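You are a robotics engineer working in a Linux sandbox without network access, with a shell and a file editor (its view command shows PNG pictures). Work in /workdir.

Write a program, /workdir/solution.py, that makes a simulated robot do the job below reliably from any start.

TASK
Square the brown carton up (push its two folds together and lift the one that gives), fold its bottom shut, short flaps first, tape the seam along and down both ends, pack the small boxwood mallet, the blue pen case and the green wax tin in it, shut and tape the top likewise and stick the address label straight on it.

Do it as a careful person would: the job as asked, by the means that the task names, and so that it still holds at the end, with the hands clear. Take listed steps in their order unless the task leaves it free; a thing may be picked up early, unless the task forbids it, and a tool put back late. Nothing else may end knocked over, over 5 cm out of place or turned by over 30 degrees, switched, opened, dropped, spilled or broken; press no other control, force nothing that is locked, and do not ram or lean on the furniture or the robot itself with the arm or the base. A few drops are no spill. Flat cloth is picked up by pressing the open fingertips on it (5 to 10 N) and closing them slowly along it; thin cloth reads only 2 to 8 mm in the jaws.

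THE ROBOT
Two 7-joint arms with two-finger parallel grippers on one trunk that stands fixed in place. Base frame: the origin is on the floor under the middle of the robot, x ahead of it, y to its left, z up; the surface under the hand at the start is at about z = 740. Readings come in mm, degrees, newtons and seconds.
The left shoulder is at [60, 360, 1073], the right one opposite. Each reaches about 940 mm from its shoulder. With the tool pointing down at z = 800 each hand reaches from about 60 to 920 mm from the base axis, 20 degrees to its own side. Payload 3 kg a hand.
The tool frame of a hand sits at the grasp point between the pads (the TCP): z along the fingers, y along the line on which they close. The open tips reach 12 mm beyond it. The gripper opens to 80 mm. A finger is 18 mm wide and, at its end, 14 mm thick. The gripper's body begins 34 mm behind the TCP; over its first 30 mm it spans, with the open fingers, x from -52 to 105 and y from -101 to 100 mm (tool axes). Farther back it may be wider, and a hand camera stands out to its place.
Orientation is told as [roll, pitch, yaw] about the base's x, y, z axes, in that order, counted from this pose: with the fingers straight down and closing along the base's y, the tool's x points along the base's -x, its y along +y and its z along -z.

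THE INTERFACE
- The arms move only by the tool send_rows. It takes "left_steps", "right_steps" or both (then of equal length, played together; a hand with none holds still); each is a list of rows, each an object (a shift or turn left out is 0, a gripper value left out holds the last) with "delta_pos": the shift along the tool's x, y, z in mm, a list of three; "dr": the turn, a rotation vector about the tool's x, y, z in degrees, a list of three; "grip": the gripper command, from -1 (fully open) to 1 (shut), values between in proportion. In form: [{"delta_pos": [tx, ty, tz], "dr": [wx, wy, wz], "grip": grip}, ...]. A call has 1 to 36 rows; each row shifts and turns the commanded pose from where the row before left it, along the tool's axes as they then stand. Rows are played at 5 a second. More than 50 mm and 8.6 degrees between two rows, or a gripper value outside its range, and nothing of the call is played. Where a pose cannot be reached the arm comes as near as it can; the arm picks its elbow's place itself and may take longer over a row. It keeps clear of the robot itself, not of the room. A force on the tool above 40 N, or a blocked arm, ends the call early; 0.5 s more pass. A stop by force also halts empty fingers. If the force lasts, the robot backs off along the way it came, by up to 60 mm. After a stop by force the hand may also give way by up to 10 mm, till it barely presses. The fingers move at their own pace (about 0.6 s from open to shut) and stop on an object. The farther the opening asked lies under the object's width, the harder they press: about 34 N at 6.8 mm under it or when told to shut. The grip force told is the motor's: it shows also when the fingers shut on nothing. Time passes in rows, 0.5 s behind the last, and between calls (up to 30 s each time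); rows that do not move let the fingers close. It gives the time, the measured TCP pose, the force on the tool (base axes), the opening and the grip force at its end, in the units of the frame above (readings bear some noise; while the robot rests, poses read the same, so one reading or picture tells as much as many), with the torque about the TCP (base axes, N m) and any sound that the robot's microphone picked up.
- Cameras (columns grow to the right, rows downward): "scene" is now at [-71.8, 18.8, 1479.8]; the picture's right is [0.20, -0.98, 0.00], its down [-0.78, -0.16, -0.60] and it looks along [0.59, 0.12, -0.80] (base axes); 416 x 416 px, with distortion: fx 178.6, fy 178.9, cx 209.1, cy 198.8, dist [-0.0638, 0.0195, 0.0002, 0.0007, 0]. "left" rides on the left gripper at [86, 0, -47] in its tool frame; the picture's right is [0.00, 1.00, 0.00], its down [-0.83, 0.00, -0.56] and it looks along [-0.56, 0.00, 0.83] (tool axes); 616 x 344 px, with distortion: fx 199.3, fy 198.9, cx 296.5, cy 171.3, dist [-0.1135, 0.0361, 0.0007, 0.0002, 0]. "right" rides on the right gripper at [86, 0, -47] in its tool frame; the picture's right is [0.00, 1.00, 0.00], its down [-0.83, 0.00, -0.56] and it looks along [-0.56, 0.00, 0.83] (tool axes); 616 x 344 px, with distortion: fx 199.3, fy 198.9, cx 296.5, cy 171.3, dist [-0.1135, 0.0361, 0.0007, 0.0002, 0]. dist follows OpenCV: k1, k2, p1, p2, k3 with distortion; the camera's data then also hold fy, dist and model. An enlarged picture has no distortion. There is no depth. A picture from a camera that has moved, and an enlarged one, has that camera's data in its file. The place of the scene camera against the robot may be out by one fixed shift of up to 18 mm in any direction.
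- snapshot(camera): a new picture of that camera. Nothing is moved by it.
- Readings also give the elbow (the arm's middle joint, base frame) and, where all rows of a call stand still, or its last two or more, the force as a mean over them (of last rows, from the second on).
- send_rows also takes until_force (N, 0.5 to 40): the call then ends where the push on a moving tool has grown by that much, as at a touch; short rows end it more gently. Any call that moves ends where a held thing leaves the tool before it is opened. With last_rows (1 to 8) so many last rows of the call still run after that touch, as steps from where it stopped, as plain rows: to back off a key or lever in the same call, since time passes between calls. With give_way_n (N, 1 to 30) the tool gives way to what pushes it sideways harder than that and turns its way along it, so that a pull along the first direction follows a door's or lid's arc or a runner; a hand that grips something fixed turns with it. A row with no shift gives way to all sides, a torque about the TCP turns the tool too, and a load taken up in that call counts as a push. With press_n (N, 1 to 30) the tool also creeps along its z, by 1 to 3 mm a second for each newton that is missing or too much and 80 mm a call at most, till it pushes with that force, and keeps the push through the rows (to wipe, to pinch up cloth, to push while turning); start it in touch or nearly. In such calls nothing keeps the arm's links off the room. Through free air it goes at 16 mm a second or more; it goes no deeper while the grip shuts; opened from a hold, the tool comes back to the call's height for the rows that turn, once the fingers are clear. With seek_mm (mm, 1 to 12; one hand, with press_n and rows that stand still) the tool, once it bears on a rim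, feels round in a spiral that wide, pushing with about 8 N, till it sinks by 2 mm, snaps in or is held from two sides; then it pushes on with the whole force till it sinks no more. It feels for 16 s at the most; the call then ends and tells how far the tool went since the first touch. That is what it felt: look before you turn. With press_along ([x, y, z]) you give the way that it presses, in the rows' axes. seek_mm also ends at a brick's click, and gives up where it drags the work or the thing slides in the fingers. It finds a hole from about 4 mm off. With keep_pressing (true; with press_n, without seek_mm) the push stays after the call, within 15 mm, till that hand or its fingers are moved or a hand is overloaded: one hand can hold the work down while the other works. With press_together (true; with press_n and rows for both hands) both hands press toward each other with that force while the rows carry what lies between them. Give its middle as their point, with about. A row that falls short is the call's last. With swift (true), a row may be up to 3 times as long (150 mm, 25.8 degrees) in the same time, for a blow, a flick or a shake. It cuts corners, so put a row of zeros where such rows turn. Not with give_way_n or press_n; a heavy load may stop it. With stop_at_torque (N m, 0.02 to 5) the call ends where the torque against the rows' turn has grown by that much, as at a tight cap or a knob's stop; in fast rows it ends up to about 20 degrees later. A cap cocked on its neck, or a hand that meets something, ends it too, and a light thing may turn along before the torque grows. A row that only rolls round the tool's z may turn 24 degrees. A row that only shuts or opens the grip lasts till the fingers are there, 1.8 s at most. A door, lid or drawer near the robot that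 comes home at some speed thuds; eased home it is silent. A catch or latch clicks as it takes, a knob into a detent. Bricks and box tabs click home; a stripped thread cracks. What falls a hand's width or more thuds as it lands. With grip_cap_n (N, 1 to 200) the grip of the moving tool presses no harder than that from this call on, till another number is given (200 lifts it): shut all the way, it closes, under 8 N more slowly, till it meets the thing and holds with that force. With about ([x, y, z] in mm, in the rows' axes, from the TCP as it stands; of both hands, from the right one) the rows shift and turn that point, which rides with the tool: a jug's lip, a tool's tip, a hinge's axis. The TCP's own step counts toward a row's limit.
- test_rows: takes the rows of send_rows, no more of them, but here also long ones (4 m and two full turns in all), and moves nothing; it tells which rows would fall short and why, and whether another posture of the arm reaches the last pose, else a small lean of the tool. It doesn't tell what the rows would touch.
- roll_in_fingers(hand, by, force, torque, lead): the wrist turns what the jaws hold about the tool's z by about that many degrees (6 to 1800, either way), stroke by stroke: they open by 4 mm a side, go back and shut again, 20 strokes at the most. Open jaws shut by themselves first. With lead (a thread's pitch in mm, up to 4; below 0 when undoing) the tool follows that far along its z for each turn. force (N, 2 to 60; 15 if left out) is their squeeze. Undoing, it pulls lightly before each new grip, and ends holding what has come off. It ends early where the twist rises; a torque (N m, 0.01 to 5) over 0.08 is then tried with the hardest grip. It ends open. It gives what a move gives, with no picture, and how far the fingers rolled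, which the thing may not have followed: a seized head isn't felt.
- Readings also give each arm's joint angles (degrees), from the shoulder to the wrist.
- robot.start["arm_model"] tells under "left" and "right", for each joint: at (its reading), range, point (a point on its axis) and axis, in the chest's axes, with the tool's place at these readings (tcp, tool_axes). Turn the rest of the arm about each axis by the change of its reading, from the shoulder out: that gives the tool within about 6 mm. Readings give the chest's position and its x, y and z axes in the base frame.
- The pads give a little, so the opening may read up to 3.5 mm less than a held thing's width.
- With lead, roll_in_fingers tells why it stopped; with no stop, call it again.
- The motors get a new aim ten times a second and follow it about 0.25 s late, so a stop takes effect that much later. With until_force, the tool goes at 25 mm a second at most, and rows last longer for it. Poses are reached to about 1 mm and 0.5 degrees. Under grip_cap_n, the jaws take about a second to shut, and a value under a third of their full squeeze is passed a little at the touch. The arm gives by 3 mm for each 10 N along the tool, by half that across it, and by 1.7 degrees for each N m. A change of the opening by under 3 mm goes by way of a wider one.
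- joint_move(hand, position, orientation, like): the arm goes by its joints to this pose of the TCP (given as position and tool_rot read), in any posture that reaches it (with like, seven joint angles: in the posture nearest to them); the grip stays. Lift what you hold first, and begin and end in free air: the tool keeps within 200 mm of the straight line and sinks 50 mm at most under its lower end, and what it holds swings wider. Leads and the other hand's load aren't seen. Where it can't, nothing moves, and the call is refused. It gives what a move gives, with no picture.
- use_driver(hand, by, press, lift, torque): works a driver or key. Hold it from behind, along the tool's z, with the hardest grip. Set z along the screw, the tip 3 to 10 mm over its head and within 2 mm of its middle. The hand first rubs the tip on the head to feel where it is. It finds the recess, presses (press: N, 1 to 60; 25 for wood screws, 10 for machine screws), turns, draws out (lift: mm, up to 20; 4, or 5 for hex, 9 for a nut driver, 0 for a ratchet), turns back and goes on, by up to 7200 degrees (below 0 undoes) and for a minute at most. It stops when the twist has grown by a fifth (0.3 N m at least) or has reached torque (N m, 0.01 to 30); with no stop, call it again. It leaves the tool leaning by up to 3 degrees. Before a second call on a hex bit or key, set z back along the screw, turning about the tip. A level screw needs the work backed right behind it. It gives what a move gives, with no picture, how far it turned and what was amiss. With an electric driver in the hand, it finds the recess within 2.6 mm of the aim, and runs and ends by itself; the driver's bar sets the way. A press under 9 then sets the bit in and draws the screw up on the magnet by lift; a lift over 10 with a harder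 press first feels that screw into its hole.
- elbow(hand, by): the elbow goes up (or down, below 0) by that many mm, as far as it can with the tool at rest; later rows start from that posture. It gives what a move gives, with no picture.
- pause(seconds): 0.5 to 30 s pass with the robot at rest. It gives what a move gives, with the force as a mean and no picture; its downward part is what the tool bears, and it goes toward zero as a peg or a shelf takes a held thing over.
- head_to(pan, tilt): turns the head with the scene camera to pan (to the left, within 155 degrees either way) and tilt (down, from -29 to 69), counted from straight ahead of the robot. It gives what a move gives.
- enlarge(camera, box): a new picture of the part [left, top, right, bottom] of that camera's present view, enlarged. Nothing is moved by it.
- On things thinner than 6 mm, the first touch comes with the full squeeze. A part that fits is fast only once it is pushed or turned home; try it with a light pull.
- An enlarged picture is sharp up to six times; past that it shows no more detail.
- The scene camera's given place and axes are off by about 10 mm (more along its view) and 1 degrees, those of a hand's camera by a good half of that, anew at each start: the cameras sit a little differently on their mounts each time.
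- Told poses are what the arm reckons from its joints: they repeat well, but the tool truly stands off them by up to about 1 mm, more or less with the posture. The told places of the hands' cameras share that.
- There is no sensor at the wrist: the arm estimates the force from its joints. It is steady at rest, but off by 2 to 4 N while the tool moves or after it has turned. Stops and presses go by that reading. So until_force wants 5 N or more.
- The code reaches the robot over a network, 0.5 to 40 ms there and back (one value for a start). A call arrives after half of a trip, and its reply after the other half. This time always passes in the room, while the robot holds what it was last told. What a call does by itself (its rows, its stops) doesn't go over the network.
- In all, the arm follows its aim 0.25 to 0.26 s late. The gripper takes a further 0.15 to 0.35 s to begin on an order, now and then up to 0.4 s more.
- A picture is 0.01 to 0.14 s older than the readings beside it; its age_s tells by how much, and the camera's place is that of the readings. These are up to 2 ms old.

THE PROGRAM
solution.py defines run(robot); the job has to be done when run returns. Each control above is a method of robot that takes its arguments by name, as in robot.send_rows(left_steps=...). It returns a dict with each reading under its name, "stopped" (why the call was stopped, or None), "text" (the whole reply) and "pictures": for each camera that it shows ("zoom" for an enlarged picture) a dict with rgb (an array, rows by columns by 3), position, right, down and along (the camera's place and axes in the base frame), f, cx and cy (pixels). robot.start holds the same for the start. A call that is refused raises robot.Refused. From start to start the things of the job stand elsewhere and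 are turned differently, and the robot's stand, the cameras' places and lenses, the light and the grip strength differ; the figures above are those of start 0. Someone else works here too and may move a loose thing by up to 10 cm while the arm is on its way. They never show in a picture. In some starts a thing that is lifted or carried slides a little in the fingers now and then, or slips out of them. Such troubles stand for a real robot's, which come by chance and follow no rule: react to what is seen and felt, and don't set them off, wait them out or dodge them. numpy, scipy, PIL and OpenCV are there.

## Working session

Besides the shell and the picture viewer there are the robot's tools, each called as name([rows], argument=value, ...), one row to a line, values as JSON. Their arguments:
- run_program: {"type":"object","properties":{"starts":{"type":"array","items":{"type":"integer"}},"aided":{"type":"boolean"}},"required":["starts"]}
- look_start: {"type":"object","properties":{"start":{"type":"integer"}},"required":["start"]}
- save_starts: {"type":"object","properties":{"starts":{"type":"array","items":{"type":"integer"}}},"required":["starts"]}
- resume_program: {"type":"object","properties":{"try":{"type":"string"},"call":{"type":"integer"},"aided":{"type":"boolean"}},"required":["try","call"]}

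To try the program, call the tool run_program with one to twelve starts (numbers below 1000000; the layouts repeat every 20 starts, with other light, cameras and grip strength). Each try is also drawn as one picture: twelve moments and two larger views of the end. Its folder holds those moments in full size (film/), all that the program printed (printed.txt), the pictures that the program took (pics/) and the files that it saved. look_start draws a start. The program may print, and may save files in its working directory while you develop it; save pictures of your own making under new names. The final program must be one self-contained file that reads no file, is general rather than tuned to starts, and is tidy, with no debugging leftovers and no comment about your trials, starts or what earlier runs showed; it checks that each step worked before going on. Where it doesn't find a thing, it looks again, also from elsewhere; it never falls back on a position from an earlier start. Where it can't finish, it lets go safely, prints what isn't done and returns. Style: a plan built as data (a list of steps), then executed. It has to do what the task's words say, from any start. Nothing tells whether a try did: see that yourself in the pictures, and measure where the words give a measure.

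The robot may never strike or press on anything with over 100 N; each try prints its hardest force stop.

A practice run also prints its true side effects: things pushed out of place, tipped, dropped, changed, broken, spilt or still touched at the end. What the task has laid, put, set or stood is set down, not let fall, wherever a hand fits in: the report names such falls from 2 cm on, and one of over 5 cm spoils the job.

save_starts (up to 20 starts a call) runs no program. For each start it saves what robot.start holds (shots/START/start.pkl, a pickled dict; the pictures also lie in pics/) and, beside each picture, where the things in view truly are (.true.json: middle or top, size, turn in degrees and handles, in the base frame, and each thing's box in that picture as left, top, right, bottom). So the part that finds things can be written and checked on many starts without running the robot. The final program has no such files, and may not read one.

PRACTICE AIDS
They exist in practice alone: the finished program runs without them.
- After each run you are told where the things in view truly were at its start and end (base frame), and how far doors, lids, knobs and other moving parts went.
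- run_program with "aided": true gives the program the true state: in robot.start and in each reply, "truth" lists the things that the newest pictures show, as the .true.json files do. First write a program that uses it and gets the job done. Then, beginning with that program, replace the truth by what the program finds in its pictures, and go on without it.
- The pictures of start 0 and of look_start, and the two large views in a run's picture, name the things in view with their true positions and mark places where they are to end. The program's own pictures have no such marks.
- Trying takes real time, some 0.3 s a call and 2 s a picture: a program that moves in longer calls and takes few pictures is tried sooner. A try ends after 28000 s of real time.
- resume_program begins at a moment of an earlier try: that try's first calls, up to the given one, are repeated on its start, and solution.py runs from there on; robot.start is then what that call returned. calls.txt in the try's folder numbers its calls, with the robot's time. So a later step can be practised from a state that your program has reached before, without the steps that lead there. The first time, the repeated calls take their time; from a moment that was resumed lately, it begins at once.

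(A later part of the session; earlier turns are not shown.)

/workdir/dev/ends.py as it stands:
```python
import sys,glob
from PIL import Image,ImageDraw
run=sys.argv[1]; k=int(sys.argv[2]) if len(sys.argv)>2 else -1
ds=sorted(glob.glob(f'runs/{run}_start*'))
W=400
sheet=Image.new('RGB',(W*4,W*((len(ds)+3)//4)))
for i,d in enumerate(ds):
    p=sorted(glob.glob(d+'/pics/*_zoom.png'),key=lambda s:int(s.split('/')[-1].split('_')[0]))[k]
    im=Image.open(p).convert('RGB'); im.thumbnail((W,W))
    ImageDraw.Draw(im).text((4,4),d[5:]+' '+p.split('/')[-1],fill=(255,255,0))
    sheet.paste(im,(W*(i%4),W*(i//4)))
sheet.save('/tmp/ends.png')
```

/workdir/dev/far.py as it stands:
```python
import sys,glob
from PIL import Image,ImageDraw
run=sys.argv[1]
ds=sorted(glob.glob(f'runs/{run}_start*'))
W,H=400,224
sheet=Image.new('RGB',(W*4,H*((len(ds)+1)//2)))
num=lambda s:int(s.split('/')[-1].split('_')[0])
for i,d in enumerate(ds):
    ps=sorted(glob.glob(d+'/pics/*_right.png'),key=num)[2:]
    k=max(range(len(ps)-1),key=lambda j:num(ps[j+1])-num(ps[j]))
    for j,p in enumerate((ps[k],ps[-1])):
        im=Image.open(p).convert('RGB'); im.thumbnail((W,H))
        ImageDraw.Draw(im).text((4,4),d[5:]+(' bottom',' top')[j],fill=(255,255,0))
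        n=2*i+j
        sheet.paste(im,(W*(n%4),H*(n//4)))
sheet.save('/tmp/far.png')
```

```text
truly, parts that move: brown carton left wall turns from 90 (shut) to 0 (open) degrees: 2 at the start, 2 to 135 on the way, 90 at the end; brown carton left top flap turns from 90 (shut) to 0 (open) degrees: 0 at the start, 0 to 107.7 on the way, 89.9 at the end; brown carton front top flap turns from 90 (shut) to 0 (open) degrees: 0 at the start, -54.2 to 90.3 on the way, 90.2 at the end; brown carton left bottom flap turns from 90 (shut) to 0 (open) degrees: 0 at the start, 0 to 107.4 on the way, 89.7 at the end; brown carton front bottom flap turns from 90 (shut) to 0 (open) degrees: 0 at the start, -49.8 to 90.3 on the way, 90 at the end; brown carton back wall turns from 90 (shut) to 0 (open) degrees: 178 at the start, 45 to 178 on the way, 90 at the end; brown carton back top flap turns from 90 (shut) to 0 (open) degrees: 0 at the start, -50.5 to 90.3 on the way, 89.7 at the end; brown carton back bottom flap turns from 90 (shut) to 0 (open) degrees: 0 at the start, -49.6 to 90.3 on the way, 90 at the end

start 149: the program ran to its end; ended at 1032 s after 502 calls; force stops 0; side effects: none; picture: runs/106_start149/film.png
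truly, at the start (base frame, mm): brown carton middle [556.0, -31.0, 742.0], turned -75.0 degrees; small boxwood mallet middle [493.0, 267.0, 765.0], turned 9.0 degrees; brown carton inside top [513.0, -42.0, 828.0], turned -75.0 degrees; blue pen case middle [651.0, 303.0, 752.0], turned -86.0 degrees; green wax tin middle [608.0, 169.0, 752.0], turned 84.0 degrees; address label middle [751.0, 278.0, 815.0], turned -61.0 degrees; brown carton left bottom flap middle [460.0, -20.0, 749.0], turned to 0.0 degrees (shut 90.0, open 0.0); brown carton front bottom flap middle [465.0, -55.0, 742.0], turned to 0.0 degrees (shut 90.0, open 0.0); brown carton left wall middle [547.0, 3.0, 749.0], turned to 2.0 degrees (shut 90.0, open 0.0); brown carton back bottom flap middle [510.0, -219.0, 752.0], turned to 0.0 degrees (shut 90.0, open 0.0); brown carton back wall middle [600.0, -195.0, 752.0], turned to 178.0 degrees (shut 90.0, open 0.0); brown carton left top flap middle [633.0, 27.0, 749.0], turned to 0.0 degrees (shut 90.0, open 0.0); brown carton front top flap middle [646.0, -6.0, 742.0], turned to 0.0 degrees (shut 90.0, open 0.0); brown carton back top flap middle [691.0, -170.0, 752.0], turned to 0.0 degrees (shut 90.0, open 0.0); label feeder middle [774.0, 291.0, 777.0], turned -61.0 degrees
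truly, at the end (base frame, mm): brown carton middle [569.0, 83.0, 792.0], turned -1.0 degrees; small boxwood mallet middle [555.0, 40.0, 779.0], turned -92.0 degrees; brown carton inside top [568.0, -3.0, 748.0], turned -1.0 degrees; blue pen case middle [581.0, 3.0, 755.0], turned -91.0 degrees; green wax tin middle [582.0, -18.0, 779.0], turned 12.0 degrees; address label middle [566.0, 38.0, 845.0], turned -91.0 degrees; brown carton back top flap middle [567.0, -47.0, 843.0], turned to 89.9 degrees (shut 90.0, open 0.0); brown carton front top flap middle [568.0, 40.0, 843.0], turned to 90.2 degrees (shut 90.0, open 0.0); brown carton back wall middle [567.0, -90.0, 792.0], turned to 90.1 degrees (shut 90.0, open 0.0)
truly, parts that move: brown carton left bottom flap turns from 90 (shut) to 0 (open) degrees: 0 at the start, 0 to 106.5 on the way, 89.7 at the end; brown carton front bottom flap turns from 90 (shut) to 0 (open) degrees: 0 at the start, -49.9 to 90.3 on the way, 90 at the end; brown carton left wall turns from 90 (shut) to 0 (open) degrees: 2 at the start, 2 to 135 on the way, 89.9 at the end; brown carton back bottom flap turns from 90 (shut) to 0 (open) degrees: 0 at the start, -50.2 to 90.3 on the way, 90 at the end; brown carton back wall turns from 90 (shut) to 0 (open) degrees: 178 at the start, 45 to 178 on the way, 90.1 at the end; brown carton left top flap turns from 90 (shut) to 0 (open) degrees: 0 at the start, 0 to 106.2 on the way, 89.9 at the end; brown carton front top flap turns from 90 (shut) to 0 (open) degrees: 0 at the start, -53.7 to 90.3 on the way, 90.2 at the end; brown carton back top flap turns from 90 (shut) to 0 (open) degrees: 0 at the start, -50.1 to 90.3 on the way, 89.9 at the end

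start 150: the program ran to its end; ended at 1052 s after 537 calls; force stops 0; side effects: none; picture: runs/106_start150/film.png
truly, at the start (base frame, mm): small boxwood mallet middle [481.0, 267.0, 765.0], turned 6.0 degrees; brown carton inside top [564.0, 3.0, 828.0], turned -108.0 degrees; blue pen case middle [679.0, 175.0, 752.0], turned -178.0 degrees; green wax tin middle [629.0, 290.0, 752.0], turned 8.0 degrees; address label middle [831.0, 202.0, 815.0], turned -117.0 degrees; brown carton back wall middle [554.0, -172.0, 752.0], turned to 178.0 degrees (shut 90.0, open 0.0); brown carton back bottom flap middle [465.0, -143.0, 752.0], turned to 0.0 degrees (shut 90.0, open 0.0); brown carton back top flap middle [643.0, -201.0, 752.0], turned to 0.0 degrees (shut 90.0, open 0.0); brown carton front bottom flap middle [518.0, 19.0, 742.0], turned to 0.0 degrees (shut 90.0, open 0.0); brown carton left wall middle [618.0, 23.0, 749.0], turned to 2.0 degrees (shut 90.0, open 0.0); brown carton front top flap middle [696.0, -40.0, 742.0], turned to 0.0 degrees (shut 90.0, open 0.0); brown carton left bottom flap middle [532.0, 51.0, 749.0], turned to 0.0 degrees (shut 90.0, open 0.0); brown carton left top flap middle [703.0, -5.0, 749.0], turned to 0.0 degrees (shut 90.0, open 0.0); blue tape gun middle [660.0, -397.0, 769.0], turned 22.0 degrees
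truly, at the end (base frame, mm): brown carton middle [576.0, 83.0, 792.0], turned -1.0 degrees; small boxwood mallet middle [562.0, 40.0, 778.0], turned -93.0 degrees; brown carton inside top [574.0, -4.0, 748.0], turned -1.0 degrees; blue pen case middle [590.0, 2.0, 755.0], turned 89.0 degrees; green wax tin middle [588.0, -19.0, 779.0], turned -65.0 degrees; address label middle [575.0, 41.0, 845.0], turned -92.0 degrees; blue tape gun middle [650.0, -403.0, 769.0], turned 26.0 degrees; brown carton back top flap middle [573.0, -47.0, 843.0], turned to 89.7 degrees (shut 90.0, open 0.0); brown carton back wall middle [572.0, -91.0, 792.0], turned to 90.0 degrees (shut 90.0, open 0.0); brown carton front top flap middle [575.0, 40.0, 843.0], turned to 90.2 degrees (shut 90.0, open 0.0)
truly, parts that move: brown carton back wall turns from 90 (shut) to 0 (open) degrees: 178 at the start, 45 to 178 on the way, 90 at the end; brown carton back bottom flap turns from 90 (shut) to 0 (open) degrees: 0 at the start, -49.8 to 90.3 on the way, 90 at the end; brown carton back top flap turns from 90 (shut) to 0 (open) degrees: 0 at the start, -50.2 to 90.3 on the way, 89.7 at the end; brown carton front bottom flap turns from 90 (shut) to 0 (open) degrees: 0 at the start, -49.5 to 90.3 on the way, 90 at the end; brown carton left wall turns from 90 (shut) to 0 (open) degrees: 2 at the start, 2 to 135 on the way, 90 at the end; brown carton front top flap turns from 90 (shut) to 0 (open) degrees: 0 at the start, -55 to 90.3 on the way, 90.2 at the end; brown carton left bottom flap turns from 90 (shut) to 0 (open) degrees: 0 at the start, 0 to 107.4 on the way, 89.7 at the end; brown carton left top flap turns from 90 (shut) to 0 (open) degrees: 0 at the start, 0 to 107.2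 on the way, 89.9 at the end

start 151: the program ran to its end; ended at 1082 s after 515 calls; force stops 0; side effects: none; picture: runs/106_start151/film.png
truly, at the start (base frame, mm): brown carton middle [417.0, -1.0, 742.0], turned -81.0 degrees; small boxwood mallet middle [282.0, 280.0, 765.0], turned -1.0 degrees; brown carton inside top [373.0, -8.0, 828.0], turned -81.0 degrees; blue pen case middle [441.0, 261.0, 752.0], turned -120.0 degrees; green wax tin middle [628.0, 94.0, 752.0], turned 176.0 degrees; address label middle [563.0, 295.0, 815.0], turned -108.0 degrees; label feeder middle [587.0, 287.0, 777.0], turned -108.0 degrees; brown carton left wall middle [412.0, 33.0, 749.0], turned to 2.0 degrees (shut 90.0, open 0.0); brown carton left bottom flap middle [323.0, 20.0, 749.0], turned to 0.0 degrees (shut 90.0, open 0.0); brown carton front bottom flap middle [325.0, -16.0, 742.0], turned to 0.0 degrees (shut 90.0, open 0.0); brown carton back wall middle [443.0, -169.0, 752.0], turned to 178.0 degrees (shut 90.0, open 0.0); brown carton left top flap middle [501.0, 47.0, 749.0], turned to 0.0 degrees (shut 90.0, open 0.0); brown carton back bottom flap middle [350.0, -184.0, 752.0], turned to 0.0 degrees (shut 90.0, open 0.0); brown carton front top flap middle [510.0, 13.0, 742.0], turned to 0.0 degrees (shut 90.0, open 0.0); brown carton back top flap middle [536.0, -155.0, 752.0], turned to 0.0 degrees (shut 90.0, open 0.0)
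truly, at the end (base frame, mm): brown carton middle [477.0, 131.0, 792.0], turned 7.0 degrees; small boxwood mallet middle [469.0, 87.0, 779.0], turned -84.0 degrees; brown carton inside top [487.0, 45.0, 748.0], turned 7.0 degrees; blue pen case middle [501.0, 53.0, 755.0], turned -83.0 degrees; green wax tin middle [502.0, 37.0, 779.0], turned -129.0 degrees; address label middle [482.0, 87.0, 845.0], turned -83.0 degrees; blue tape gun middle [459.0, -406.0, 769.0], turned 15.0 degrees; brown carton front top flap middle [482.0, 89.0, 843.0], turned to 90.2 degrees (shut 90.0, open 0.0); label feeder middle [587.0, 287.0, 777.0], turned -108.0 degrees; brown carton left top flap middle [409.0, 36.0, 839.0], turned to 89.9 degrees (shut 90.0, open 0.0); brown carton right top flap middle [566.0, 55.0, 839.0], turned to 89.9 degrees (shut 90.0, open 0.0); brown carton back top flap middle [493.0, 2.0, 843.0], turned to 90.0 degrees (shut 90.0, open 0.0)
truly, parts that move: brown carton left wall turns from 90 (shut) to 0 (open) degrees: 2 at the start, 2 to 135 on the way, 89.9 at the end; brown carton left bottom flap turns from 90 (shut) to 0 (open) degrees: 0 at the start, 0 to 106.6 on the way, 89.7 at the end; brown carton front bottom flap turns from 90 (shut) to 0 (open) degrees: 0 at the start, -50.3 to 90.3 on the way, 90 at the end; brown carton back wall turns from 90 (shut) to 0 (open) degrees: 178 at the start, 45 to 178 on the way, 90.1 at the end; brown carton left top flap turns from 90 (shut) to 0 (open) degrees: 0 at the start, 0 to 108.1 on the way, 89.9 at the end; brown carton back bottom flap turns from 90 (shut) to 0 (open) degrees: 0 at the start, -49.8 to 90.3 on the way, 90 at the end; brown carton front top flap turns from 90 (shut) to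 0 (open) degrees: 0 at the start, -55.5 to 90.3 on the way, 90.2 at the end; brown carton back top flap turns from 90 (shut) to 0 (open) degrees: 0 at the start, -50.3 to 90.3 on the way, 90 at the end
Trouble in 'make room': it is no longer where it was seen

start 156: the program ran to its end; ended at 1081 s after 558 calls; force stops 0; side effects: none; picture: runs/106_start156/film.png
truly, at the start (base frame, mm): brown carton middle [410.0, -16.0, 742.0], turned -82.0 degrees; small boxwood mallet middle [403.0, 283.0, 765.0], turned 1.0 degrees; brown carton inside top [366.0, -22.0, 828.0], turned -82.0 degrees; blue pen case middle [633.0, 259.0, 752.0], turned -95.0 degrees; green wax tin middle [624.0, 106.0, 752.0], turned -59.0 degrees; address label middle [720.0, 212.0, 815.0], turned -89.0 degrees; brown carton back top flap middle [527.0, -171.0, 752.0], turned to 0.0 degrees (shut 90.0, open 0.0); brown carton back wall middle [434.0, -184.0, 752.0], turned to 178.0 degrees (shut 90.0, open 0.0); brown carton front top flap middle [503.0, -3.0, 742.0], turned to 0.0 degrees (shut 90.0, open 0.0); brown carton left top flap middle [494.0, 31.0, 749.0], turned to 0.0 degrees (shut 90.0, open 0.0); label feeder middle [746.0, 212.0, 777.0], turned -89.0 degrees; brown carton left wall middle [405.0, 19.0, 749.0], turned to 2.0 degrees (shut 90.0, open 0.0); brown carton back bottom flap middle [341.0, -197.0, 752.0], turned to 0.0 degrees (shut 90.0, open 0.0); blue tape gun middle [559.0, -391.0, 769.0], turned 12.0 degrees; brown carton front bottom flap middle [317.0, -29.0, 742.0], turned to 0.0 degrees (shut 90.0, open 0.0); brown carton left bottom flap middle [316.0, 6.0, 749.0], turned to 0.0 degrees (shut 90.0, open 0.0)
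truly, at the end (base frame, mm): brown carton middle [551.0, 50.0, 792.0], turned 8.0 degrees; small boxwood mallet middle [542.0, 8.0, 778.0], turned -82.0 degrees; brown carton inside top [562.0, -36.0, 748.0], turned 8.0 degrees; blue pen case middle [577.0, -25.0, 755.0], turned 98.0 degrees; green wax tin middle [579.0, -48.0, 779.0], turned -101.0 degrees; address label middle [556.0, 6.0, 845.0], turned -82.0 degrees; blue tape gun middle [555.0, -397.0, 769.0], turned 7.0 degrees; brown carton back top flap middle [568.0, -79.0, 843.0], turned to 89.7 degrees (shut 90.0, open 0.0); brown carton left top flap middle [484.0, -46.0, 839.0], turned to 89.9 degrees (shut 90.0, open 0.0); brown carton back wall middle [574.0, -122.0, 792.0], turned to 90.0 degrees (shut 90.0, open 0.0); brown carton left wall middle [442.0, -52.0, 792.0], turned to 90.0 degrees (shut 90.0, open 0.0)
truly, parts that move: brown carton back top flap turns from 90 (shut) to 0 (open) degrees: 0 at the start, -50.4 to 90.3 on the way, 89.7 at the end; brown carton back wall turns from 90 (shut) to 0 (open) degrees: 178 at the start, 45 to 178 on the way, 90 at the end; brown carton front top flap turns from 90 (shut) to 0 (open) degrees: 0 at the start, -53 to 90.3 on the way, 90.1 at the end; brown carton left top flap turns from 90 (shut) to 0 (open) degrees: 0 at the start, 0 to 107.1 on the way, 89.9 at the end; brown carton left wall turns from 90 (shut) to 0 (open) degrees: 2 at the start, 2 to 135 on the way, 90 at the end; brown carton back bottom flap turns from 90 (shut) to 0 (open) degrees: 0 at the start, -49.5 to 90.3 on the way, 90 at the end; brown carton front bottom flap turns from 90 (shut) to 0 (open) degrees: 0 at the start, -49.5 to 90.3 on the way, 90 at the end;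 brown carton left bottom flap turns from 90 (shut) to 0 (open) degrees: 0 at the start, 0 to 107.3 on the way, 89.7 at the end

start 157: the program ran to its end; ended at 1024 s after 542 calls; force stops 0; side effects: none; picture: runs/106_start157/film.png
truly, at the start (base frame, mm): brown carton middle [373.0, -42.0, 742.0], turned -76.0 degrees; small boxwood mallet middle [275.0, 289.0, 765.0], turned -2.0 degrees; brown carton inside top [330.0, -53.0, 828.0], turned -76.0 degrees; blue pen case middle [525.0, 211.0, 752.0], turned -97.0 degrees; green wax tin middle [372.0, 253.0, 752.0], turned 128.0 degrees; address label middle [624.0, 163.0, 815.0], turned -113.0 degrees; leaflet middle [780.0, -256.0, 873.0], turned -94.0 degrees; label feeder middle [647.0, 153.0, 777.0], turned -113.0 degrees; brown carton back top flap middle [505.0, -185.0, 752.0], turned to 0.0 degrees (shut 90.0, open 0.0); blue tape gun middle [478.0, -395.0, 769.0], turned 19.0 degrees; brown carton back wall middle [414.0, -207.0, 752.0], turned to 178.0 degrees (shut 90.0, open 0.0); brown carton front top flap middle [464.0, -20.0, 742.0], turned to 0.0 degrees (shut 90.0, open 0.0); brown carton left top flap middle [452.0, 14.0, 749.0], turned to 0.0 degrees (shut 90.0, open 0.0); brown carton left wall middle [365.0, -8.0, 749.0], turned to 2.0 degrees (shut 90.0, open 0.0); brown carton back bottom flap middle [323.0, -229.0, 752.0], turned to 0.0 degrees (shut 90.0, open 0.0)
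truly, at the end (base frame, mm): brown carton middle [504.0, 74.0, 792.0], turned 8.0 degrees; small boxwood mallet middle [495.0, 29.0, 778.0], turned -84.0 degrees; brown carton inside top [516.0, -12.0, 748.0], turned 8.0 degrees; blue pen case middle [529.0, -5.0, 755.0], turned 97.0 degrees; green wax tin middle [530.0, -25.0, 779.0], turned 45.0 degrees; address label middle [508.0, 31.0, 845.0], turned -83.0 degrees; blue tape gun middle [472.0, -400.0, 769.0], turned 17.0 degrees; brown carton back top flap middle [522.0, -55.0, 843.0], turned to 89.7 degrees (shut 90.0, open 0.0); brown carton back wall middle [527.0, -98.0, 792.0], turned to 90.0 degrees (shut 90.0, open 0.0); brown carton left top flap middle [438.0, -23.0, 839.0], turned to 89.9 degrees (shut 90.0, open 0.0); brown carton front top flap middle [510.0, 31.0, 843.0], turned to 90.2 degrees (shut 90.0, open 0.0)
truly, parts that move: brown carton back top flap turns from 90 (shut) to 0 (open) degrees: 0 at the start, -50.4 to 90.3 on the way, 89.7 at the end; brown carton back wall turns from 90 (shut) to 0 (open) degrees: 178 at the start, 45 to 178 on the way, 90 at the end; brown carton front top flap turns from 90 (shut) to 0 (open) degrees: 0 at the start, -56.2 to 90.3 on the way, 90.2 at the end; brown carton left top flap turns from 90 (shut) to 0 (open) degrees: 0 at the start, 0 to 107.5 on the way, 89.9 at the end; brown carton left wall turns from 90 (shut) to 0 (open) degrees: 2 at the start, 2 to 135 on the way, 90 at the end; brown carton back bottom flap turns from 90 (shut) to 0 (open) degrees: 0 at the start, -49.8 to 90.3 on the way, 90 at the end; brown carton front bottom flap turns from 90 (shut) to 0 (open) degrees: 0 at the start, -49.4 to 90.3 on the way, 90 at the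 end; brown carton left bottom flap turns from 90 (shut) to 0 (open) degrees: 0 at the start, 0 to 107.2 on the way, 89.7 at the end
```

```bash
cd /workdir; md5sum solution.py dev/clean_13.py; python3 dev/ends.py 106; python3 dev/far.py 106
```

```text
fcbbcdd1a40189d718200ec6b6b24ff7  solution.py
fcbbcdd1a40189d718200ec6b6b24ff7  dev/clean_13.py
```

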